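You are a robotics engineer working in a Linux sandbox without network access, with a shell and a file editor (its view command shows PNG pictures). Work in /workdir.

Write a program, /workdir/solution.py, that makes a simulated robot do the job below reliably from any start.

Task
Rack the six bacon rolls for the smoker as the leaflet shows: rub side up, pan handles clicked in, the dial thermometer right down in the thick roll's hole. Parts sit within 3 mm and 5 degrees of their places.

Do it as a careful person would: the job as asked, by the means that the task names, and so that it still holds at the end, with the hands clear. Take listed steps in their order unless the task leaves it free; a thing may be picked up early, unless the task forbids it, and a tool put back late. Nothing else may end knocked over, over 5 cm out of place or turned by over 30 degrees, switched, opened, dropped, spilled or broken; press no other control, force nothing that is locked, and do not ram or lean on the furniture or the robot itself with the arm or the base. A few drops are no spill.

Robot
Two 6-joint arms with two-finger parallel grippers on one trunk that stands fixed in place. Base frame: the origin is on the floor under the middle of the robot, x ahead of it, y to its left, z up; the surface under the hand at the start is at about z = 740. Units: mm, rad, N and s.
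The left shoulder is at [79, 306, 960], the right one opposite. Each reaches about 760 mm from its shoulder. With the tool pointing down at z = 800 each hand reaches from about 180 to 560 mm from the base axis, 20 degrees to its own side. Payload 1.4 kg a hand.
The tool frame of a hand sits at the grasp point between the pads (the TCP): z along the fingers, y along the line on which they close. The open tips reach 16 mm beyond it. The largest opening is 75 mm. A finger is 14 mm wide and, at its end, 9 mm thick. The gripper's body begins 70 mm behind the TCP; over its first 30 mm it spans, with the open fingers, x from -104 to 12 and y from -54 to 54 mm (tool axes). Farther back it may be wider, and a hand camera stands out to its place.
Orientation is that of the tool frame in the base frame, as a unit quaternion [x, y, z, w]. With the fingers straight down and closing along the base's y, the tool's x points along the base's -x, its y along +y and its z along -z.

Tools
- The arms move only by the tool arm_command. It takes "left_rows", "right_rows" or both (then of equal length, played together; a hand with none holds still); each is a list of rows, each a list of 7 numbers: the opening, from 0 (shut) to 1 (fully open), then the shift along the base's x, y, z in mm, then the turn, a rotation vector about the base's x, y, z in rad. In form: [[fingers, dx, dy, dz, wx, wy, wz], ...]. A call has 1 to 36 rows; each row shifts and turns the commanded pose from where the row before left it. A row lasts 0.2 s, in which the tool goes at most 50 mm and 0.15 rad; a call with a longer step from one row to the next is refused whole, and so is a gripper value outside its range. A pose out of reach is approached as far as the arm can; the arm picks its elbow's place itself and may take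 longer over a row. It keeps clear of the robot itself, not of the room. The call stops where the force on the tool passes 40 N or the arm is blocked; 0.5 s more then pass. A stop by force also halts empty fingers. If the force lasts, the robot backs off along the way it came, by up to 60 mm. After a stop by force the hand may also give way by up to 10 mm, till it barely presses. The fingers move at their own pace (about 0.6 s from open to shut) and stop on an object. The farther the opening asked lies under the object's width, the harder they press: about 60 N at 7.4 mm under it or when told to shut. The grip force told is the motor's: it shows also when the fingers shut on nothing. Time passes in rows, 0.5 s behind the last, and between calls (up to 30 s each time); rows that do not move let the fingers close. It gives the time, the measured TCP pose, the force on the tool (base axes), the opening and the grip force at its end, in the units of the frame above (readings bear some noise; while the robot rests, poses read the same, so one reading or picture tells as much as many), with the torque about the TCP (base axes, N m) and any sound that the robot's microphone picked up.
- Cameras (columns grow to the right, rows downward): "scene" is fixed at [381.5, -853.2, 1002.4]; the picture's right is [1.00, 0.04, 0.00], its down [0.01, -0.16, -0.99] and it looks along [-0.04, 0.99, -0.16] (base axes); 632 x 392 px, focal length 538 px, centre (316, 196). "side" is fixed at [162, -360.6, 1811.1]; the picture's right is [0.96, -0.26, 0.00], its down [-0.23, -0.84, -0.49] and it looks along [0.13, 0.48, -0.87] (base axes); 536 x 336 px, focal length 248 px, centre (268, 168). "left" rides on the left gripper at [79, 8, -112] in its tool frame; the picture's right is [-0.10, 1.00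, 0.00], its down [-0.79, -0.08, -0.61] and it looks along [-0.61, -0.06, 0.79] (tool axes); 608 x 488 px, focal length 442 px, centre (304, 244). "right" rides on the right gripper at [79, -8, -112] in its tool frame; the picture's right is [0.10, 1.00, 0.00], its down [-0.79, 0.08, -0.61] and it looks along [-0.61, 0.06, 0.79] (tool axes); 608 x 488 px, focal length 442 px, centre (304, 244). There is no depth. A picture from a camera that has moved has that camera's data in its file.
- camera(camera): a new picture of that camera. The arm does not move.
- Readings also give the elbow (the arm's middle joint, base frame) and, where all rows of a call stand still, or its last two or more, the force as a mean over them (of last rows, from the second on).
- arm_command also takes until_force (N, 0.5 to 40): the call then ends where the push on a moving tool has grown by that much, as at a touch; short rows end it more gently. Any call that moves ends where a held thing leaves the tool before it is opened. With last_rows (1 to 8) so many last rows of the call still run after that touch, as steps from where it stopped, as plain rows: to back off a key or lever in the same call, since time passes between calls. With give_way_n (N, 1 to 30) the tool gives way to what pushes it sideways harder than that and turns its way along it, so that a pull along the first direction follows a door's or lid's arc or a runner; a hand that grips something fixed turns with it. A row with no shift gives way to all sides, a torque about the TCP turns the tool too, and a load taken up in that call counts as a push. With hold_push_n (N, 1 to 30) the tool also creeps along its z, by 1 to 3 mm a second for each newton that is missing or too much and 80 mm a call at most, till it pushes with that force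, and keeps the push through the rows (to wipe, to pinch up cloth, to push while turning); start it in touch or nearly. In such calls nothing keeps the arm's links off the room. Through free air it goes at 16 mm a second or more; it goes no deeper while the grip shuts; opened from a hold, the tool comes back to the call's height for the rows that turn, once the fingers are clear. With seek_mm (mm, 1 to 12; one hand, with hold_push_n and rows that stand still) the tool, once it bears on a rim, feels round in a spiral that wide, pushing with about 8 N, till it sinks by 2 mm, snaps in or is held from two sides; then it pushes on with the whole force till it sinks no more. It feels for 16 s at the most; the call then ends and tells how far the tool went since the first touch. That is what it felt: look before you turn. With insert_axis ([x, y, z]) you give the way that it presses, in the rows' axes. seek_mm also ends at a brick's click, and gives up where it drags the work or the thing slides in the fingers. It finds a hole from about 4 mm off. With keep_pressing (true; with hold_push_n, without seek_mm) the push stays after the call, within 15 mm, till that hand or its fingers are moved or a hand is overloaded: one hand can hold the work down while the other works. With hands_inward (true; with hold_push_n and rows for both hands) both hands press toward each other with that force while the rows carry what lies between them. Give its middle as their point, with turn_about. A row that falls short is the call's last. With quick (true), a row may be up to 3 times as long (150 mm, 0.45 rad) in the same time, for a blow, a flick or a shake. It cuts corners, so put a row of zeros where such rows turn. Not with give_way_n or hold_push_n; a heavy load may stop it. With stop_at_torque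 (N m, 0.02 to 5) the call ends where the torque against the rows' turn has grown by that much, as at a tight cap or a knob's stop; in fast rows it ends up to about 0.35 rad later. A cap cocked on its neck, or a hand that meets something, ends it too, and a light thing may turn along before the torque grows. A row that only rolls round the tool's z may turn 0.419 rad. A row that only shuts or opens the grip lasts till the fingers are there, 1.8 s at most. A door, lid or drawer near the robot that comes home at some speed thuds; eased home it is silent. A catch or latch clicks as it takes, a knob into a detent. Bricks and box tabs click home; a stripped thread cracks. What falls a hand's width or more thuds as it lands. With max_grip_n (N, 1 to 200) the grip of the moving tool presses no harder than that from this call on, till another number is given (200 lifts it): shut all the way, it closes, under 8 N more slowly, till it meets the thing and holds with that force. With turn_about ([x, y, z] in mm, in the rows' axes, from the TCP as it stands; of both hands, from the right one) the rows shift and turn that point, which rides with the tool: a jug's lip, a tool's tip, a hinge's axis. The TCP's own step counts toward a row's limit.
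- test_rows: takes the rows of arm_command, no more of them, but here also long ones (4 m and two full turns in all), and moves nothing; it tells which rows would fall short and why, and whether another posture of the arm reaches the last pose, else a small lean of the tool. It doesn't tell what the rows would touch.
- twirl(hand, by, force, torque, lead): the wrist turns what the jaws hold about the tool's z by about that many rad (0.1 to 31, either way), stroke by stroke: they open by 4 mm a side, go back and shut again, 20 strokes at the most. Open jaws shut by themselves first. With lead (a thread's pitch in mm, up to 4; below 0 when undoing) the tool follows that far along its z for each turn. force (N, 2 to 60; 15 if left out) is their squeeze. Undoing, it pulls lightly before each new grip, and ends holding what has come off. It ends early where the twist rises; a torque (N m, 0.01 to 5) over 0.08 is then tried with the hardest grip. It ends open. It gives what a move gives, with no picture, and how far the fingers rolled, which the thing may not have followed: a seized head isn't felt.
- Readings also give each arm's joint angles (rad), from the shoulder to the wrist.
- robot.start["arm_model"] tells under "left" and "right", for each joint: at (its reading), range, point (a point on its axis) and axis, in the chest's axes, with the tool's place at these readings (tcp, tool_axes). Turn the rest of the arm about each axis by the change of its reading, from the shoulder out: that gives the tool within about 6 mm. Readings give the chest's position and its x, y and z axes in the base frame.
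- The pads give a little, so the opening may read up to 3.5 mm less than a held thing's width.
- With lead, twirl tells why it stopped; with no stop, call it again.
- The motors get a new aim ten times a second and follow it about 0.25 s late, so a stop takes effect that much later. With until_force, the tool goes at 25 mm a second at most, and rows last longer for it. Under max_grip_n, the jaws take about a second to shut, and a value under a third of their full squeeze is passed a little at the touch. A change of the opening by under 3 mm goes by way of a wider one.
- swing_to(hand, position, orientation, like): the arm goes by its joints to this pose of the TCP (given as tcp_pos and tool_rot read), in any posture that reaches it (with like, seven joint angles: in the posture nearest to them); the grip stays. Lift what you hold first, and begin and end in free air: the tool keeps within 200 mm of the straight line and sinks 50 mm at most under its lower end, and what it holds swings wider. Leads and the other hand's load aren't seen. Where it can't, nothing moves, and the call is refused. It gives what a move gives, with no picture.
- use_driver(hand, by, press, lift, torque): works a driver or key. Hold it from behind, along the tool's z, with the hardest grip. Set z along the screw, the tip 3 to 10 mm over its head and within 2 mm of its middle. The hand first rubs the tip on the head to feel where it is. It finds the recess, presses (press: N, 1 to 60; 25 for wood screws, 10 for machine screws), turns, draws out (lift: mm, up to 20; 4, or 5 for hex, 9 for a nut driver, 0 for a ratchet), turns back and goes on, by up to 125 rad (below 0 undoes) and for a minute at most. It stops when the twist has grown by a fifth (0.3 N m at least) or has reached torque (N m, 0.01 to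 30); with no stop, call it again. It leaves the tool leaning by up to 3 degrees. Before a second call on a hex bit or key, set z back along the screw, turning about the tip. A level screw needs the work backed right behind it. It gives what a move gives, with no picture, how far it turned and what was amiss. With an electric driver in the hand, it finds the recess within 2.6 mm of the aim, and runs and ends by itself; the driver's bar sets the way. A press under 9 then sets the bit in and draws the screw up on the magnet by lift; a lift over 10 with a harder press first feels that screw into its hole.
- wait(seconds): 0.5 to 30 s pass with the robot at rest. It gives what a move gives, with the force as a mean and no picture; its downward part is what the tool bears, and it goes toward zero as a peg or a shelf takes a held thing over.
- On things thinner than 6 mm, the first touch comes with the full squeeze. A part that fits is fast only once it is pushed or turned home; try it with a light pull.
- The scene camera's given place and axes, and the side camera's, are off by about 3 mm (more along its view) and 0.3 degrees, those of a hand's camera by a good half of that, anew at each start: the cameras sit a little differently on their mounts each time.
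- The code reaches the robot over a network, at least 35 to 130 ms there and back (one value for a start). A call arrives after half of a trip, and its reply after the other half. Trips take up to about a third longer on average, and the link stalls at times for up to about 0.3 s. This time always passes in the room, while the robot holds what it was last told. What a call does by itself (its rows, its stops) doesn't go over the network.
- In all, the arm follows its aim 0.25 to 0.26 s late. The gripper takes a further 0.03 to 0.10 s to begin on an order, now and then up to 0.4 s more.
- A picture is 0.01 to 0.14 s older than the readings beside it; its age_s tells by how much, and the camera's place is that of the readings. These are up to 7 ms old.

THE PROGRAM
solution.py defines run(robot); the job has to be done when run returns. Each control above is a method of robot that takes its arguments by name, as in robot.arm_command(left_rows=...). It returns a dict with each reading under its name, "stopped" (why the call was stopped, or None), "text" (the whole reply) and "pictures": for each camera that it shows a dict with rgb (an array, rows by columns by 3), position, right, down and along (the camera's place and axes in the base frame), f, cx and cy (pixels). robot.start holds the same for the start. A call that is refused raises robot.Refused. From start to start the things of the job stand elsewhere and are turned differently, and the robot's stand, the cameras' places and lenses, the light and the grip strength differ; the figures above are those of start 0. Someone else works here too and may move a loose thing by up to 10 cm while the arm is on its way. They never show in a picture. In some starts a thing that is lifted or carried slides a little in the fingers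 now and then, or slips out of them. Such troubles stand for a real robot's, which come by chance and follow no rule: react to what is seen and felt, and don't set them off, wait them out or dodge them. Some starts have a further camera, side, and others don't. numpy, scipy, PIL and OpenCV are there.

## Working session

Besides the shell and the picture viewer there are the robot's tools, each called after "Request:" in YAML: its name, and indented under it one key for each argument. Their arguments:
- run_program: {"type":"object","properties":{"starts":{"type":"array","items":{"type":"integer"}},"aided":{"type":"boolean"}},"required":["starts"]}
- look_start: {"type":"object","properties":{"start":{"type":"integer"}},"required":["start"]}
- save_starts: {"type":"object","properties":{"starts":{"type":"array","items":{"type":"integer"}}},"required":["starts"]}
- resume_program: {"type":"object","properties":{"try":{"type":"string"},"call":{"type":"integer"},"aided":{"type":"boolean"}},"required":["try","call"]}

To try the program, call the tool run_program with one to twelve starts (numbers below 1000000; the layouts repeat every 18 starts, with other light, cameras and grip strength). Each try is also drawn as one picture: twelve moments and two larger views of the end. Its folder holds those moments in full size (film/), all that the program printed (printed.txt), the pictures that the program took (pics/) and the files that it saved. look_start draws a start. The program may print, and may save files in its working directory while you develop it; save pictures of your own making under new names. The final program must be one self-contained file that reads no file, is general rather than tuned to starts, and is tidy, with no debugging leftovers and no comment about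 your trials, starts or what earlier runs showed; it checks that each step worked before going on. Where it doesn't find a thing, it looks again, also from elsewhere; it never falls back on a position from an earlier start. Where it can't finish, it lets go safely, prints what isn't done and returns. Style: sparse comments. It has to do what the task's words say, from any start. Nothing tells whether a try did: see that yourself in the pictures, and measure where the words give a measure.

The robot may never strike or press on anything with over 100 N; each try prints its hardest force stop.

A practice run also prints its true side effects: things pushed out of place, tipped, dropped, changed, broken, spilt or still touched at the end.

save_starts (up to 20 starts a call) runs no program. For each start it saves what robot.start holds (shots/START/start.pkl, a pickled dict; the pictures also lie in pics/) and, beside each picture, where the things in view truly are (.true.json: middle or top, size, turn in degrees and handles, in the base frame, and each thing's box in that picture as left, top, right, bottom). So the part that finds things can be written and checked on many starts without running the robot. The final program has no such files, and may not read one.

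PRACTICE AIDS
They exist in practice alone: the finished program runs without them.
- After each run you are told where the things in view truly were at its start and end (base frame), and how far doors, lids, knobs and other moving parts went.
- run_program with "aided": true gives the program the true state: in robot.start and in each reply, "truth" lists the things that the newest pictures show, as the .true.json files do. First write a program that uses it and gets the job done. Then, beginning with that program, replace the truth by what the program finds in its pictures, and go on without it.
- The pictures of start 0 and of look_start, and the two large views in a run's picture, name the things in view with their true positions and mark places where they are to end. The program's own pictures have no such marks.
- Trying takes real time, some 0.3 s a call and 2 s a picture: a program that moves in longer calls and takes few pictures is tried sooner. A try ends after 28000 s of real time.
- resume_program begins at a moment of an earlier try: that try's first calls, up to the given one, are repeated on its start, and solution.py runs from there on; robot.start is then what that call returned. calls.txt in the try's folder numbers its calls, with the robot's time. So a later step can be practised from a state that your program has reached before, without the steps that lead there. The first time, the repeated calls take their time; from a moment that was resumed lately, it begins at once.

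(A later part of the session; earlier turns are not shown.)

```bash
cd /workdir && ls -la . src dev runs 2>/dev/null | head -100 && wc -l src/*.py && cat src/a_base.py
```

```text
.:
total 104
drwxr-xr-x  9 agent agent  4096 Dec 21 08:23 .
drwxr-xr-x 22 root  root   4096 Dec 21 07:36 ..
drwxr-xr-x  2 agent agent  4096 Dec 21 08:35 dev
drwxr-xr-x  2 agent agent  4096 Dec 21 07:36 pics
drwxr-xr-x 16 agent agent  4096 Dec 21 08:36 runs
drwxr-xr-x 26 agent agent  4096 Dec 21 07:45 shots
-rw-r--r--  1 agent agent 65773 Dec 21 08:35 solution.py
drwxr-xr-x  2 agent agent  4096 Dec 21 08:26 src
drwxr-xr-x  3 agent agent  4096 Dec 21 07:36 start0
drwxr-xr-x  2 agent agent  4096 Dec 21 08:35 tmp

dev:
total 136
drwxr-xr-x 2 agent agent  4096 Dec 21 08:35 .
drwxr-xr-x 9 agent agent  4096 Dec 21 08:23 ..
-rw-r--r-- 1 agent agent  2991 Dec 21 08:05 ba.py
-rw-r--r-- 1 agent agent   371 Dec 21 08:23 build.py
-rw-r--r-- 1 agent agent   394 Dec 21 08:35 ed.py
-rw-r--r-- 1 agent agent  2768 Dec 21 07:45 explore_head.py
-rw-r--r-- 1 agent agent  6166 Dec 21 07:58 geo.py
-rw-r--r-- 1 agent agent  1784 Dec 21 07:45 kin0.py
-rw-r--r-- 1 agent agent   273 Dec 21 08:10 layouts.py
-rw-r--r-- 1 agent agent 61721 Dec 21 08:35 main.py
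-rw-r--r-- 1 agent agent  2840 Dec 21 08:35 replay.py
-rw-r--r-- 1 agent agent  3959 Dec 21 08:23 roll.txt
-rw-r--r-- 1 agent agent  5170 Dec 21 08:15 rollbuild.py
-rw-r--r-- 1 agent agent   948 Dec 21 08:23 rolltable.py
-rw-r--r-- 1 agent agent  1901 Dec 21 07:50 sfm.py
-rw-r--r-- 1 agent agent  4052 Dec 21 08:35 tail.py
-rw-r--r-- 1 agent agent  1598 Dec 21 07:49 util.py

runs:
total 64
drwxr-xr-x 16 agent agent 4096 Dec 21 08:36 .
drwxr-xr-x  9 agent agent 4096 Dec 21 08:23 ..
drwxr-xr-x  3 agent agent 4096 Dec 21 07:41 002_start4
drwxr-xr-x  4 agent agent 4096 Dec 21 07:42 003_start0
drwxr-xr-x  4 agent agent 4096 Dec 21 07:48 005_start4
drwxr-xr-x  4 agent agent 4096 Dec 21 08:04 006_start3
drwxr-xr-x  4 agent agent 4096 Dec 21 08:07 007_start3
drwxr-xr-x  4 agent agent 4096 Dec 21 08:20 008_start13
drwxr-xr-x  4 agent agent 4096 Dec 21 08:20 008_start15
drwxr-xr-x  4 agent agent 4096 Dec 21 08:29 009_start0
drwxr-xr-x  4 agent agent 4096 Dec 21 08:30 009_start12
drwxr-xr-x  4 agent agent 4096 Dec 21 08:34 009_start3
drwxr-xr-x  4 agent agent 4096 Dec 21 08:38 010_start0
drwxr-xr-x  4 agent agent 4096 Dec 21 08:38 010_start12
drwxr-xr-x  4 agent agent 4096 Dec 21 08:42 010_start16
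drwxr-xr-x  4 agent agent 4096 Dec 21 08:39 010_start3

src:
total 84
drwxr-xr-x 2 agent agent  4096 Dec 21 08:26 .
drwxr-xr-x 9 agent agent  4096 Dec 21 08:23 ..
-rw-r--r-- 1 agent agent  5142 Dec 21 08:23 a_base.py
-rw-r--r-- 1 agent agent 10632 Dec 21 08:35 b_shapes.py
-rw-r--r-- 1 agent agent 15198 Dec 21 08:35 c_vision.py
-rw-r--r-- 1 agent agent 12617 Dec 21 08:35 d_world.py
-rw-r--r-- 1 agent agent  4617 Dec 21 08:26 e_plan.py
-rw-r--r-- 1 agent agent  8643 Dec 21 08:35 f_hands.py
-rw-r--r-- 1 agent agent   921 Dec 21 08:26 g_job.py
  168 src/a_base.py
  215 src/b_shapes.py
  297 src/c_vision.py
  280 src/d_world.py
  111 src/e_plan.py
  186 src/f_hands.py
   27 src/g_job.py
 1284 total
"""Racks six bacon rolls in the drip pan, sets the thermometer and clicks in the handles.

Known shapes are matched to the hand cameras' pictures. A Kalman filter turns the matches into
poses of the things and into corrections of the arms' readings. Units: mm, rad, N.
"""
import itertools
from dataclasses import dataclass, field

import cv2
import numpy as np
from scipy.ndimage import gaussian_filter1d, maximum_filter1d
from scipy.spatial.transform import Rotation

TABLE = 740.0
SIDE = {"left": 1, "right": -1}
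FULL_OPENING = 75.0


class Stuck(Exception):
    """The job cannot go on."""


# ---------------------------------------------------------------- poses (4 x 4, or stacks of them)

def pose(R=np.eye(3), p=(0, 0, 0)):
    R, p = np.asarray(R, float), np.asarray(p, float)
    M = np.zeros(np.broadcast_shapes(R.shape[:-2], p.shape[:-1]) + (4, 4))
    M[..., :3, :3], M[..., :3, 3], M[..., 3, 3] = R, p, 1
    return M


def shift(x=0, y=0, z=0):
    return pose(p=(x, y, z))


def turn(axis, angle):
    i, j = (axis + 1) % 3, (axis + 2) % 3
    M = pose(p=np.zeros(np.shape(angle) + (3,)))
    M[..., i, i] = M[..., j, j] = np.cos(angle)
    M[..., j, i], M[..., i, j] = np.sin(angle), -np.sin(angle)
    return M


def rx(angle):
    return turn(0, angle)


def ry(angle):
    return turn(1, angle)


def rz(angle):
    return turn(2, angle)


def degrees(first, last, step):
    return np.radians(np.arange(first, last + step / 2, step))


def inv(M):
    R = M[..., :3, :3].swapaxes(-1, -2)
    return pose(R, -(R @ M[..., :3, 3:])[..., 0])


def apply(M, points):
    return points @ M[..., :3, :3].swapaxes(-1, -2) + M[..., None, :3, 3]


def chain(*stacks):
    """All products of one pose from each stack."""
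    out = np.eye(4)[None]
    for stack in stacks:
        out = (out[:, None] @ np.reshape(stack, (-1, 4, 4))).reshape(-1, 4, 4)
    return out


def twist(v):
    v = np.array(v, float)
    return pose(Rotation.from_rotvec(v[..., 3:]).as_matrix(), v[..., :3])


def untwist(M):
    return np.concatenate([M[..., :3, 3], Rotation.from_matrix(M[..., :3, :3]).as_rotvec()], -1)


def adjoint(M):
    R = M[:3, :3]
    return np.block([[R, np.cross(M[:3, 3], R.T).T], [np.zeros((3, 3)), R]])


def gap(A, B):
    """Distance and angle between two poses."""
    v = untwist(inv(A) @ B)
    return norm(v[..., :3]), norm(v[..., 3:])


def norm(v):
    return np.linalg.norm(v, axis=-1)


def unit(v):
    return v / np.maximum(norm(v), 1e-9)[..., None]


def grid(*axes):
    return np.array(list(itertools.product(*axes)), float)


def spread(*sigmas):
    return np.diag(np.square(np.hstack(sigmas), dtype=float))


# ---------------------------------------------------------------- the arms

DOWN = ry(np.pi)
JOINT_LOW = np.array([-2.58, -1.536, 0.38, -1.536, -1.536, -2.059])
JOINT_HIGH = np.array([2.58, 2.059, 3.054, 1.536, 1.536, 2.059])
WRIST_TO_TCP = (43.8, 0, 166.4)
CAMERA = {hand: pose(p=(79, 7.7 * s, -112.4)) @ rz(s * 0.0974) @ ry(-0.6585) @ rz(np.pi / 2)
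          for hand, s in SIDE.items()}


def shoulder(hand):
    return np.array([60, 300 * SIDE[hand], 960.0])


def forward(hand, q):
    q = np.moveaxis(q, -1, 0)
    return (shift(*shoulder(hand)) @ rz(q[0]) @ shift(20) @ ry(q[1]) @ shift(z=264) @ ry(q[2])
            @ shift(-60, 0, 245) @ ry(q[3]) @ shift(z=73.9) @ rx(q[4]) @ rz(q[5])
            @ shift(*WRIST_TO_TCP))


def backward(hand, M):
    """Joint angles for tool poses; out of reach, the elbow's angle falls below its limit."""
    wrist = M[..., :3, 3] - M[..., :3, :3] @ WRIST_TO_TCP - shoulder(hand)
    q0 = np.arctan2(wrist[..., 1], wrist[..., 0])
    A = rz(-q0) @ M
    pitch = np.arctan2(A[..., 0, 2], A[..., 2, 2]) % (2 * np.pi)
    r = norm(wrist[..., :2]) - 20 - 73.9 * np.sin(pitch)
    z = wrist[..., 2] - 73.9 * np.cos(pitch)
    upper, fore = 264, np.hypot(245, 60)
    c = (r * r + z * z - upper ** 2 - fore ** 2) / (2 * upper * fore)
    bend = np.arccos(np.clip(c, -1, 1))
    q1 = np.arctan2(r, z) - np.arctan2(fore * np.sin(bend), upper + fore * np.cos(bend))
    q2 = bend + np.arctan2(60, 245) - 100 * np.maximum(c - 1, 0)
    return np.stack([q0, q1, q2, pitch - q1 - q2, -np.arcsin(np.clip(A[..., 1, 2], -1, 1)),
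                     np.arctan2(A[..., 1, 0], A[..., 1, 1])], -1)


def joint_room(q):
    return np.minimum(q - JOINT_LOW, JOINT_HIGH - q).min(-1)


def finger(opening, side, tip):
    """Points on one wedge-shaped finger, in the tool frame."""
    z = np.array([16, 9, 2, -5, -12, -19, -26, -33, -39, -45, -52, -70])
    back = np.interp(-z, (-16, 30, 52), (-7, -50, -104))
    thickness = np.interp(-z, (-16, 0, 52), (tip, 9, 23))
    return np.vstack([np.c_[x, side * (opening / 2 + y), z] for y in (0 * z, thickness)
                      for x in (7 - np.minimum(z, 0) / 25, back, back / 2)])


def hand_points(hand, opening):
    palm = grid(np.linspace(-104, 12, 6), np.linspace(-56, 56, 6), [-70])
    wrist = grid((-104, -46, 12), (-56, 0, 56), (-100, -135))
    camera = apply(CAMERA[hand], grid((-22, 0, 22), (-20, 0, 20), (-24, 4)))
    return np.vstack([finger(opening, 1, 9), finger(opening, -1, 9), palm, wrist, camera])
```

```bash
cd /workdir && cat src/b_shapes.py
```

```text
# ---------------------------------------------------------------- the things' shapes
# A row of edges: point, tangent, the two faces' normals, colour step outward, wire radius, and
# whether it shows only as an outline. A box: middle, half size, corner radius.

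UP = (0, 0, 1)
BLUE_INSIDE, BRIGHT_INSIDE, DARK_INSIDE = (0, .7, 0), (-.7, .7, 0), (.7, 0, 0)


def edge_rows(points, tangent, face=(0, 0, 0), other=None, step=(0, 0, 0), radius=0, outline=0):
    parts = points, tangent, face, face if other is None else other, step
    n = len(points)
    return np.hstack([np.broadcast_to(p, (n, 3)) for p in parts] + [[[radius, outline]] * n])


def line(a, b, n, **kind):
    a, b = np.array(a, float), np.array(b, float)
    return edge_rows(a + np.linspace(0, 1, n + 2)[1:-1, None] * (b - a), unit(b - a), **kind)


def circle(middle, r, n, face=UP, rim=False, **kind):
    axes = rz(np.arange(n) * 2 * np.pi / n)[:, :3]
    return edge_rows(middle + r * axes[..., 0], axes[..., 1] * face[2], face=face,
                     other=axes[..., 0] if rim else None, **kind)


def rectangle(middle, x, y, n, top=True, **kind):
    corners = np.add(middle, [(x, -y, 0), (x, y, 0), (-x, y, 0), (-x, -y, 0)])
    return np.vstack([line(a, b, n, face=np.cross(unit(b - a), UP), other=UP if top else None,
                           **kind) for a, b in zip(corners, np.roll(corners, -1, 0))])


def border(x, y, z, n):
    return rectangle((0, 0, z), x, y, n)[:, :3]


def plate_marks(colour, x, y, z):
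    return [(colour, 1, border(x - 9, y - 9, z, 6)), (colour, -1, border(x + 9, y + 9, z, 6)),
            (colour, 1, grid((-x / 2, 0, x / 2), (-y / 2, 0, y / 2), [z]))]


@dataclass(eq=False)
class Shape:
    name: str
    count: int
    edges: np.ndarray
    boxes: list
    marks: list                 # (colour, weight, points) by which it is searched for
    rests: list                 # (pose, its uncertainty) in which it is searched for
    period: float = 180         # degrees of yaw after which its marks repeat
    two_way: bool = False       # the same when turned end for end
    variants: np.ndarray = None  # turns of the thing that its marks do not tell apart
    blur: tuple = (.15, .003)   # mm and rad that a match cannot beat
    good: float = .65           # least quality of a match
    solid: bool = True
    skin: np.ndarray = None     # surface points, normals and colours
    grasps: np.ndarray = None   # tool poses in the thing's frame
    widths: np.ndarray = None
    squeeze: float = 200
    lift: float = 35
    hull: np.ndarray = field(init=False)

    def __post_init__(self):
        self.boxes = np.array(self.boxes, float)
        self.hull = np.vstack([b[:3] + grid(*[np.linspace(-h, h, int(2 + h / 14))
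                                              for h in b[3:6] - b[6] / 4]) for b in self.boxes])
        if self.variants is None:
            self.variants = np.eye(4)[None]
        if self.grasps is not None:
            self.widths = np.broadcast_to(self.widths, len(self.grasps))


FLAT = (12, 12, .1, .001, .001, .12)
LOOSE = (8, 8, 10, .25, .25, .2)
QUARTERS = rz(degrees(0, 270, 90))
HEADINGS = QUARTERS[::2]
PITCHES = ry(degrees(-52.5, 52.5, 7.5))
SOCKETS = grid((-40, 40), (-139, 139), [29.5])
PAN_FLOOR = 4
BLOCK = np.array([135, -90, 80])
HANDLE_BLOCKS = grid([136], (-75, 75), [36])


def pan_shape():
    edges = [rectangle((0, 0, 22.6), 123, 128, 18, step=BLUE_INSIDE, outline=1),
             rectangle((0, 0, .9), 122.4, 126.4, 18, top=False, step=BLUE_INSIDE)]
    edges += [circle(s, 7.5, 12, step=BRIGHT_INSIDE) for s in SOCKETS]
    edges += [circle(s - (0, 0, 1.4), 3, 8, step=DARK_INSIDE) for s in SOCKETS]
    boxes = [(0, 0, 2, 122, 126, 2, 0)] + [(x, y, 15, 7.5, 7.5, 15, 2) for x, y, _ in SOCKETS]
    for s in (-1, 1):
        boxes += [(121.3 * s, 0, 11.3, 1.7, 128, 11.3, 0), (0, 126.3 * s, 11.3, 123, 1.7, 11.3, 0)]
    return Shape("pan", 1, np.vstack(edges), boxes, plate_marks("blue", 123, 128, 12),
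                 [(shift(z=TABLE), FLAT)], period=90, two_way=True, variants=QUARTERS[:2],
                 blur=(.15, .001))


def rack_board_shape():
    edges = [rectangle((0, 0, 8.7), 165, 140, 14, outline=1)]
    edges += [rectangle(b, 13, 55, 5) for b in HANDLE_BLOCKS]
    boxes = [(0, 0, 5, 165, 140, 5, 0)] + [(x, y, 23, 13, 55, 13, 0) for x, y, _ in HANDLE_BLOCKS]
    return Shape("rack board", 1, np.vstack(edges), boxes, plate_marks("wood", 165, 140, 9),
                 [(shift(z=TABLE), FLAT)], variants=QUARTERS, blur=(.5, .003), good=.75)


def meat_board_shape():
    edges = [rectangle((0, 0, 9.5), 165, 122.5, 14, step=BRIGHT_INSIDE, outline=1),
             rectangle(BLOCK - (0, 0, 70), 20, 20, 4, top=False, step=DARK_INSIDE)]
    for x, y in grid((-1, 1), (-1, 1)):
        corner = BLOCK + (20 * x, 20 * y, 0)
        edges.append(line(corner - (0, 0, 70), corner, 5, face=(x, 0, 0), other=(0, y, 0),
                          outline=1))
    boxes = [(0, 0, 5, 165, 122.5, 5, 0), (*BLOCK[:2], 45, 20, 20, 35, 0)]
    return Shape("meat board", 1, np.vstack(edges), boxes, plate_marks("white", 165, 122.5, 9),
                 [(shift(z=TABLE), FLAT)], variants=HEADINGS, blur=(.5, .003), good=.75)


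def rack_shape():
    wires, boxes = [], []
    for s in (-1, 1):
        wires += [((55 * s, -119.2, 2), (55 * s, 119.2, 2), 18),
                  ((-55, 119.2 * s, 2), (55, 119.2 * s, 2), 8),
                  ((-27, 39 * s, 25), (27, 39 * s, 25), 5)]
        boxes += [(55 * s, 0, 2, 2, 121, 2, 2), (0, 119.2 * s, 2, 57, 2, 2, 2),
                  (0, 39 * s, 24, 29, 3, 3, 2), (27 * s, 0, 11.8, 2, 100, 2, 2),
                  (0, 117 * s, 14, 29, 3, 13, 2)]
        for y in (-78, 0, 78):
            wires.append(((27 * s, y - 16.3, 11.8), (27 * s, y + 16.3, 11.8), 4))
            wires += [((27 * s, y + 16.3 * u, 11.8), (27 * s, y + 39 * u, 25), 3) for u in (-1, 1)]
    edges = np.vstack([line(*w, radius=2) for w in wires])
    marks = [("steel", 1, edges[:, :3]),
             ("steel", -1, grid((-42, 0, 42), np.linspace(-100, 100, 8), [6]))]
    leaning = [ry(a) @ DOWN @ shift(z=-8.5 - 5 * abs(np.sin(a))) for a in degrees(-40, 40, 5)]
    grasps = chain(shift(z=11.8) @ rz(np.pi / 2), HEADINGS, leaning)
    return Shape("rack", 2, edges, boxes, marks,
                 [(shift(z=TABLE + 10), (6, 6, .5, .004, .004, .08)), (shift(z=TABLE + 8), LOOSE)],
                 two_way=True, blur=(.2, .002), solid=False, grasps=grasps, widths=58)


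def handle_shape():
    grip = 71.6
    edges = [line((-30, 0, grip), (30, 0, grip), 10, radius=9.5)]
    boxes = [(0, 0, grip, 30, 9.5, 9.5, 8)]
    for s in (-1, 1):
        end = circle((0, 0, 0), 9.5, 10, rim=True, outline=1)
        to_end = shift(30 * s, 0, grip) @ ry(s * np.pi / 2)
        end[:, :12] = (end[:, :12].reshape(-1, 4, 3) @ to_end[:3, :3].T).reshape(-1, 12)
        end[:, :3] += to_end[:3, 3]
        edges += [end, line((40 * s, 0, 25), (40 * s, 0, 66), 10, radius=3),
                  line((40 * s, 0, 0), (40 * s, 0, 21), 5, radius=3),
                  circle((40 * s, 0, 24), 5.9, 10)]
        boxes.append((40 * s, 0, 37, 3, 3, 37, 3))
    marks = [("red", 1, grid(np.linspace(-26, 26, 6), (-4, 4), [grip])),
             ("red", -.5, border(38, 17, grip, 4))]
    grasps = chain(shift(z=grip), rx(degrees(-100, 100, 10)), HEADINGS, PITCHES,
                   DOWN @ shift(z=-6))
    rests = [(shift(z=TABLE + 14), (8, 8, 1, .05, .02, .2))]
    return Shape("handle", 2, np.vstack(edges), boxes, marks, rests, two_way=True,
                 blur=(.25, .005), good=.5, grasps=grasps, widths=19)


def thermometer_shape():
    under = (0, 0, -1)
    edges = [circle((0, 0, -.7), 23.3, 32, rim=True, outline=1), circle((0, 0, 0), 21.5, 32),
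             circle((0, 0, -11), 23.3, 32, face=under, rim=True, outline=1),
             line((0, 0, -19), (0, 0, -76), 16, radius=2)]
    boxes = [(0, 0, -6, 23.5, 10, 6, 2), (0, 0, -6, 10, 23.5, 6, 2), (0, 0, -6, 19, 19, 6, 2),
             (0, 0, -46, 2, 2, 35, 2)]
    marks = [("white", 1, circle((0, 0, 0), 15, 12)[:, :3]),
             ("white", -1, circle((0, 0, 0), 29, 12)[:, :3])]
    grasps = chain(shift(z=-6), rz(degrees(0, 345, 15)), ry(degrees(-100, 100, 10)),
                   DOWN @ shift(z=-8))
    return Shape("thermometer", 1, np.vstack(edges), boxes, marks,
                 [(shift(z=TABLE + 99), (6, 6, 1, .03, .03, .01))], period=0, blur=(.2, .008),
                 grasps=grasps, widths=47, squeeze=30, lift=75)


# The slim roll on a capsule-shaped grid, from its open end on and from its top round:
# distance from the capsule's spine, orange and red. Each character is a level from "0" up.
ROLL_TABLE = """
@@ROLL@@
"""


def roll_shape(name, count, scale, edges):
    rows = np.array([[[ord(c) - ord("0") for c in part] for part in row.split()]
                     for row in ROLL_TABLE.replace("~", "\\").strip().splitlines()])
    n, _, m = rows.shape
    arc = ((np.arange(n) + .5) / n - .5) * (60 + 20 * np.pi)
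    spine = np.clip(arc, -30, 30)
    way = chain(rx(-np.arange(m) * 2 * np.pi / m), ry((arc - spine) / 20))[:, :3, 2]
    points = way.reshape(m, n, 3).swapaxes(0, 1) * (10 + .3 * rows[:, 0, :, None])
    points[..., 0] += spine[:, None]
    points *= scale
    normals = unit(np.cross(np.gradient(points, axis=0),
                            np.roll(points, -1, 1) - np.roll(points, 1, 1)))
    skin = np.dstack([points, normals, 1.6 * rows[:, 1], .7 * rows[:, 2] - 12]).reshape(-1, 8)
    half = np.multiply((51, 21.3, 18), scale)
    marks = [("meat", 1, grid(np.linspace(-42, 40, 7), (-11, 0, 11), [6]) * scale),
             ("meat", -.5, border(half[0] + 12, half[1] + 10, 0, 5))]
    grasps = chain(rx(degrees(-180, 172.5, 7.5)), HEADINGS, PITCHES, DOWN @ shift(z=-7))
    widths = 2 * np.hypot(half[1] * grasps[:, 1, 1], half[2] * grasps[:, 2, 1])
    rests = [(shift(z=TABLE + 9 + half[2]), (6, 6, 7, .25, .12, .15))]
    variants = chain(HEADINGS, rx(np.radians([0, 40, -40, 80, -80, 130, -130, 180])))
    return Shape(name, count, edges, [(0, 0, 0, *half, .6 * half[2])], marks, rests,
                 variants=variants[np.argsort(-variants[:, 2, 2], kind="stable")],
                 blur=(.3, .012), good=.6, skin=skin, grasps=grasps, widths=widths, squeeze=22)


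HOLE_TOP = 21
PAN, RACK_BOARD, MEAT_BOARD = pan_shape(), rack_board_shape(), meat_board_shape()
RACK, HANDLE, THERMOMETER = rack_shape(), handle_shape(), thermometer_shape()
SLIM = roll_shape("slim roll", 5, (1, 1, 1), np.zeros((0, 17)))
THICK = roll_shape("thick roll", 1, (1.058, 1.275, 1.275),
                   circle((0, 0, HOLE_TOP), 3.6, 12, step=DARK_INSIDE))
```

```bash
cd /workdir && cat src/c_vision.py
```

```text
# ---------------------------------------------------------------- matching shapes to a picture

def sample(image, uv):
    uv = uv.astype(np.float32)
    flat = uv.reshape(len(uv), -1, 2)
    out = cv2.remap(image, flat, None, cv2.INTER_LINEAR, borderMode=cv2.BORDER_REPLICATE)
    return out.reshape(uv.shape[:-1] + image.shape[2:])


def ramp(x, low, high):
    return np.clip((x - low) / (high - low), 0, 1)


class Lens:
    """A hand camera's projection and the part of its picture that the gripper hides."""

    def __init__(self, data, hand, opening):
        self.hand, self.f = hand, data["f"]
        self.centre = np.array([data["cx"], data["cy"]]) - .5
        blind = np.zeros(data["rgb"].shape[:2], np.uint8)
        for part in (finger(opening, 1, 3), finger(opening, -1, 3),
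                     grid((-104, 12), (-62, 62), (-67, -100))):
            uv = self.project(apply(inv(CAMERA[hand]), part))
            cv2.fillConvexPoly(blind, cv2.convexHull(uv.astype(np.int32)), 1)
        blind = cv2.dilate(blind, np.ones((13, 13)))
        blind[[0, -1]] = blind[:, [0, -1]] = 1
        self.room = cv2.distanceTransform(1 - blind, cv2.DIST_L2, 3)

    def project(self, X):
        return X[..., :2] / np.maximum(X[..., 2:], 1) * self.f + self.centre

    def shows(self, X, margin=3):
        return (sample(self.room, self.project(X)) > margin) & (X[..., 2] > 30)

    def flow(self, M, points):
        """How the points' pixels move with a small twist of the thing."""
        X = apply(M, points)
        d = (M[:2, :3] - (X[:, :2] / X[:, 2:])[..., None] * M[2, :3]) * self.f / X[:, 2:, None]
        return np.concatenate([d, np.cross(points[:, None], d)], 2)


class Picture(Lens):
    def __init__(self, data, hand, opening):
        super().__init__(data, hand, opening)
        rgb = data["rgb"].astype(np.float32)
        grey = rgb[-60:, 150:-150].mean((0, 1))
        r, g, b = np.moveaxis(rgb * (grey.mean() / grey) * (62 / grey.mean()) ** .7, 2, 0)
        light = (r + g + b) / 3 + 12
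        # Channels: brightness, orange against blue, red against green.
        self.colour = np.dstack([40 * np.log(light / 74), 90 * (r - b) / light,
                                 45 * (r + b - 2 * g) / light])
        self.blurred = {}

    def chroma(self, pixels):
        level = round(2 * np.log2(max(pixels, .7)))
        if level not in self.blurred:
            self.blurred[level] = cv2.GaussianBlur(self.colour[..., 1:], (0, 0), 2 ** (level / 2))
        return self.blurred[level]

    def likeness(self, colour):
        """From -1 to 1 for each pixel, 0 where it does not tell."""
        light, orange, red = np.moveaxis(cv2.GaussianBlur(self.colour, (0, 0), 1), 2, 0)
        meat = np.maximum(ramp(orange, 55, 70), ramp(red, 5, 11) * ramp(orange, 15, 30))
        if colour == "steel":
            tint = cv2.morphologyEx(abs(orange), cv2.MORPH_BLACKHAT, np.ones((15, 15)))
            like = cv2.dilate(ramp(tint, 8, 22), np.ones((5, 5)))
        else:
            like = {"blue": ramp(-orange, 5, 25), "meat": meat,
                    "red": ramp(red, 20, 30) * ramp(orange, 65, 85),
                    "white": np.maximum(ramp(light, 15, 28) * ramp(-abs(orange - 5), -25, -15),
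                                        meat / 2),
                    "wood": ramp(light, 8, 20) * ramp(orange, 15, 40) * (1 - meat)}[colour]
        return ((2 * like - 1) * (self.room > 0)).astype(np.float32)


def hidden(X, frames, halves):
    """Whether boxes (camera in each box's frame, half sizes) stand in front of points."""
    origin = frames[:, :3, 3]
    rays = np.einsum("mij,nj->nmi", frames[:, :3, :3], X) + 1e-9
    a, b = (-halves - origin) / rays, (halves - origin) / rays
    near, far = np.minimum(a, b).max(-1), np.maximum(a, b).min(-1)
    return ((near < far) & (near > 0) & (near < 1 - 3 / norm(X)[:, None])).any(1)


def outline(picture, skin, M):
    """Edges where a smooth thing's surface turns out of sight."""
    X = apply(M, skin[:, :3])
    uv = picture.project(X)
    uv -= uv.mean(0)
    axes, _, _ = np.linalg.svd(uv.T @ uv)
    flat = uv @ axes
    flat /= flat.std(0)
    sector = np.floor(np.arctan2(flat[:, 0], flat[:, 1]) * 24 / np.pi)
    order = np.lexsort((-norm(flat), sector))
    pick = order[np.unique(sector[order], return_index=True)[1]]
    sight = unit(X[pick]) @ M[:3, :3]
    tangent = np.cross(skin[pick, 3:6], sight)
    return edge_rows(skin[pick, :3], unit(tangent))[norm(tangent) > .9]


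class View:
    """What the picture holds around a shape's edges and skin, for a pose in the camera."""

    def __init__(self, picture, shape, M, blockers, reach):
        self.picture, self.reach, self.scale = picture, reach, picture.f / norm(M[:3, 3])
        edges, eye = shape.edges, inv(M)[:3, 3]
        if shape.skin is not None:
            edges = np.vstack([edges, outline(picture, shape.skin, M)])
        elif shape.solid:
            own = inv(M @ pose(p=shape.boxes[:, :3])), np.maximum(shape.boxes[:, 3:6] - 1.5, .1)
            blockers = [np.concatenate(pair) for pair in zip(blockers, own)]

        def in_sight(rows, margin):
            X = apply(M, rows[:, :3])
            return picture.shows(X, margin) & ~hidden(X, *blockers)

        sight = unit(eye - edges[:, :3])
        a, b = (sight * edges[:, 6:9]).sum(1), (sight * edges[:, 9:12]).sum(1)
        facing = np.where(edges[:, 16] > 0, a * b < 0,
                          (np.maximum(a, b) > .08) | ~edges[:, 6:9].any(1))
        facing &= abs((sight * edges[:, 3:6]).sum(1)) < .95
        self.edges = edges[facing & in_sight(edges, 3 + edges[:, 15] * self.scale)]
        self.share = len(self.edges) / max(facing.sum(), 1)
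        self.skin = None
        if shape.skin is not None:
            slant = (unit(eye - shape.skin[:, :3]) * shape.skin[:, 3:6]).sum(1)
            keep = (slant > .35) & in_sight(shape.skin, 2 * self.scale)
            self.share = keep.sum() / (slant > .35).sum()
            if keep.sum() < 30:
                self.edges = self.edges[:0]
            self.skin, self.slant = shape.skin[keep], slant[keep]
        self.empty = len(self.edges) < 8
        if not self.empty:
            self.read_edges(M)
            if self.skin is not None:
                self.skin_uv = picture.project(apply(M, self.skin[:, :3]))
                self.skin_flow = picture.flow(M, self.skin[:, :3])

    def read_edges(self, M):
        """Edge strength across each edge, at half-pixel offsets within reach."""
        picture, edges = self.picture, self.edges
        X = apply(M, edges[:, :3])
        uv, flow = picture.project(X), picture.flow(M, edges[:, :3])
        along = unit((flow[..., :3] @ edges[:, 3:6, None])[..., 0])
        across = along[:, ::-1] * (1, -1)
        self.flow = (across[:, None] @ flow)[:, 0]
        half = edges[:, 15] * picture.f / X[:, 2]
        span = int(self.reach + half.max() + 5)
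        line_uv = uv[:, None] + np.arange(-span, span + .1, .5)[:, None] * across[:, None]
        colour = sum(sample(picture.colour, line_uv + k * along[:, None]) for k in (-1.5, 0, 1.5))
        slope = gaussian_filter1d(colour, 1.4, axis=1, order=1) * 2 / 3
        step = edges[:, None, 12:15]
        strength = np.where(step.any(2), np.maximum(-(slope * step).sum(2), 0), norm(slope))
        strength = (np.sqrt(strength * (sample(picture.room, line_uv) > 0) + 1) - 1)
        self.offsets = np.arange(-self.reach, self.reach + .1, .5)
        row = np.arange(len(edges))[:, None] + 0 * self.offsets
        sides = [sample(strength.astype(np.float32),
                        np.dstack([2 * (self.offsets + s * half[:, None] + span), row]))
                 for s in (-1, 1)]
        self.strength = np.sqrt(sides[0] * sides[1])

    def best_twist(self, S):
        """Searches the twists that S allows, by rounds of random trials."""
        rng, L = np.random.default_rng(0), np.linalg.cholesky(S)
        J, rows = self.flow @ L, np.arange(len(self.flow))
        contrast = self.strength - gaussian_filter1d(self.strength, 16, axis=1)
        trials = rng.normal(size=(1500, 6)) * .9
        for width in (5, 3.5, 2.5, 1.5, 1):
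            wide = gaussian_filter1d(maximum_filter1d(contrast, int(2 * width) + 1), width)
            wide[:, [0, -1]] = 0
            index = np.rint(2 * (trials @ J.T + self.reach)).astype(int)
            score = wide[rows, index.clip(0, wide.shape[1] - 1)].sum(1) - (trials ** 2).sum(1)
            if self.skin is not None:
                some = slice(None, None, 1 + len(self.skin) // 130)
                uv = self.skin_uv[some] + np.tensordot(trials @ L.T, self.skin_flow[some], (1, 2))
                miss = sample(self.picture.chroma(2 * self.scale), uv) - self.skin[some, 6:]
                score += 200 * np.exp(-.5 * ((miss / (18, 6)) ** 2).sum(2)).mean(1)
            best = trials[np.argsort(-score)[:40]]
            step = np.linalg.cholesky(np.linalg.inv(4 * J.T @ J / len(J) / width ** 2
                                                    + 4 * np.eye(6)))
            trials = np.vstack([best, best.repeat(30, 0) + rng.normal(size=(1200, 6)) @ step.T])
        return L @ best[0]

    def equations(self, tolerance):
        """Normal equations for a twist towards the picture, and the match's quality."""
        s, rows = self.strength, np.arange(len(self.edges))
        peak = np.zeros_like(s)
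        peak[:, 1:-1] = s[:, 1:-1] * (s[:, 1:-1] >= np.maximum(s[:, :-2], s[:, 2:]))
        k = (peak * np.exp(-.5 * (self.offsets / 1.5 / tolerance) ** 2)).argmax(1)
        k = k.clip(1, s.shape[1] - 2)
        a, b, c = s[rows, k - 1], peak[rows, k], s[rows, k + 1]
        miss = self.offsets[k] + np.clip(.25 * (a - c) / np.minimum(a - 2 * b + c, -1e-6), -.3, .3)
        noise = max(.6, (.1 if self.skin is None else .5) * self.scale)
        weight = ramp(b, .3, 1.8) / (1 + (miss / max(tolerance, 1.5 * noise)) ** 2) ** 2
        J = self.flow * (weight / noise ** 2)[:, None]
        H, g = J.T @ self.flow, J.T @ miss
        quality = np.mean(ramp(b, .3, 1.2) * np.exp(-.5 * (miss / 2 / noise) ** 2))
        if self.skin is None:
            return H, g, quality
        image, likeness = self.picture.chroma(1.3 * self.scale), []
        seen = sample(image, self.skin_uv)
        slope = np.stack([sample(image, self.skin_uv + d) - sample(image, self.skin_uv - d)
                          for d in np.eye(2)], 2) / 2
        for channel, noise in enumerate((9, 2.5)):
            known, got = self.skin[:, 6 + channel], seen[:, channel]
            J = (slope[:, channel, None] @ self.skin_flow)[:, 0]
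            miss = known - got
            weight = self.slant / (1 + ((miss - np.median(miss)) / 1.5 / noise) ** 2)
            # The light may shift and scale each colour.
            light = np.c_[np.ones(len(known)), known, self.skin[:, 3:6]]
            both = np.c_[J, miss]
            both -= light @ np.linalg.solve(light.T * weight @ light + np.diag([0, 1e3, 5, 5, 5]),
                                            light.T * weight @ both)
            normal = both.T * weight @ both / noise ** 2 / 4
            H, g = H + normal[:6, :6], g + normal[:6, 6]
            likeness.append(1 - np.mean(np.minimum(miss ** 2, 3 * known.var() + 9 * noise ** 2))
                            / (2 * known.var() + 2 * noise ** 2))
        return H, g, .3 * quality + .7 * np.mean(likeness)


@dataclass
class Match:
    pose: np.ndarray            # in the camera
    covariance: np.ndarray
    quality: float
    share: float                # how much of the thing is in sight


def match(picture, shape, guess, S, blockers, least_share):
    """Fits a shape near a guess with covariance S; None if too little of it is in sight."""
    M, view = guess, View(picture, shape, guess, blockers, 6)
    if view.empty or view.share < least_share:
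        return None
    blur = np.sqrt(np.percentile((view.flow @ S * view.flow).sum(1), 90))
    for part in (1, .6, .25) if blur > 15 else (1, .25):
        if blur * part > 2 and not view.empty:
            view = View(picture, shape, M, blockers, int(min(3 * blur * part + 6, 60)))
            if not view.empty:
                M = M @ twist(view.best_twist(S * part ** 2))
    prior = np.linalg.inv(S)
    for tolerance in (4, 2.5, 1.5, 1.2, 1) + (1, 1) * (shape.skin is not None):
        view = View(picture, shape, M, blockers, 9)
        if view.empty:
            return None
        H, g, quality = view.equations(tolerance)
        last = M
        M = M @ twist(np.linalg.solve(H + prior, g - prior @ untwist(inv(guess) @ M)))
    R = np.linalg.inv(H + spread([1 / 40] * 3, [1 / .4] * 3))
    depth = last[:3, 3] @ last[:3, :3] * shape.blur[1] / 2
    floor = spread([shape.blur[0]] * 3, [shape.blur[1]] * 3)
    floor[:3, :3] += np.outer(depth, depth)
    measured = last @ twist(R @ g)
    return Match(measured, R + floor, quality, view.share)


def scan(picture, camera, shape, rest, taken, number):
    """The likeliest poses of a shape that lies somewhere as in rest, away from taken points."""
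    marks = [(colour, weight, p) for colour, weight, points in shape.marks
             for p in apply(rest, points)]
    radius = max(norm(p[:2]) for _, _, p in marks)
    cell = 3 if radius < 150 else 5
    pad = int(radius / cell) + 2
    floor = grid(np.arange(120, 800, 20), np.arange(-740, 760, 20), [TABLE])
    X = apply(inv(camera), floor)
    floor = floor[picture.shows(X) & (X[:, 2] < 700), :2]
    if not len(floor):
        return []
    corner = floor.min(0) - pad * cell
    size = (np.ptp(floor, axis=0) / cell).astype(int) + 2 * pad + 1
    likeness = {colour: picture.likeness(colour) for colour, _, _ in shape.marks}
    K = np.array([[picture.f, 0, picture.centre[0]], [0, picture.f, picture.centre[1]], [0, 0, 1]])
    layers = {}
    for colour, z in {(colour, round(p[2] / 4)) for colour, _, p in marks}:
        plane = (inv(camera) @ shift(*corner, 4 * z))[:3, [1, 0, 3]] * (cell, cell, 1)
        layers[colour, z] = cv2.warpPerspective(cv2.GaussianBlur(likeness[colour], (0, 0), 1.5),
                                                K @ plane, size[::-1].tolist(),
                                                flags=cv2.INTER_LINEAR | cv2.WARP_INVERSE_MAP)
    step = min(110 * cell / radius, 10)
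    yaws = degrees(0, max(shape.period - step, 0), step)
    scores = np.zeros((len(yaws), size[0] - 2 * pad, size[1] - 2 * pad), np.float32)
    for score, R in zip(scores, rz(yaws)):
        for colour, weight, p in marks:
            i, j = np.rint(R[:2, :2] @ p[:2] / cell).astype(int) + pad
            score += weight * layers[colour, round(p[2] / 4)][i:i + len(score),
                                                              j:j + score.shape[1]]
    best, which = scores.max(0) / sum(abs(m[1]) for m in marks), scores.argmax(0)
    xy = corner + cell * (pad + np.moveaxis(np.indices(best.shape), 0, -1))
    for point in taken:
        best[norm(xy - point[:2]) < 25] = 0
    found = []
    while len(found) < number and best.max() > .3:
        i = np.unravel_index(best.argmax(), best.shape)
        found.append(shift(*xy[i]) @ rz(yaws[which[i]]) @ rest)
        best[norm(xy - xy[i]) < 35] = 0
    return found
```

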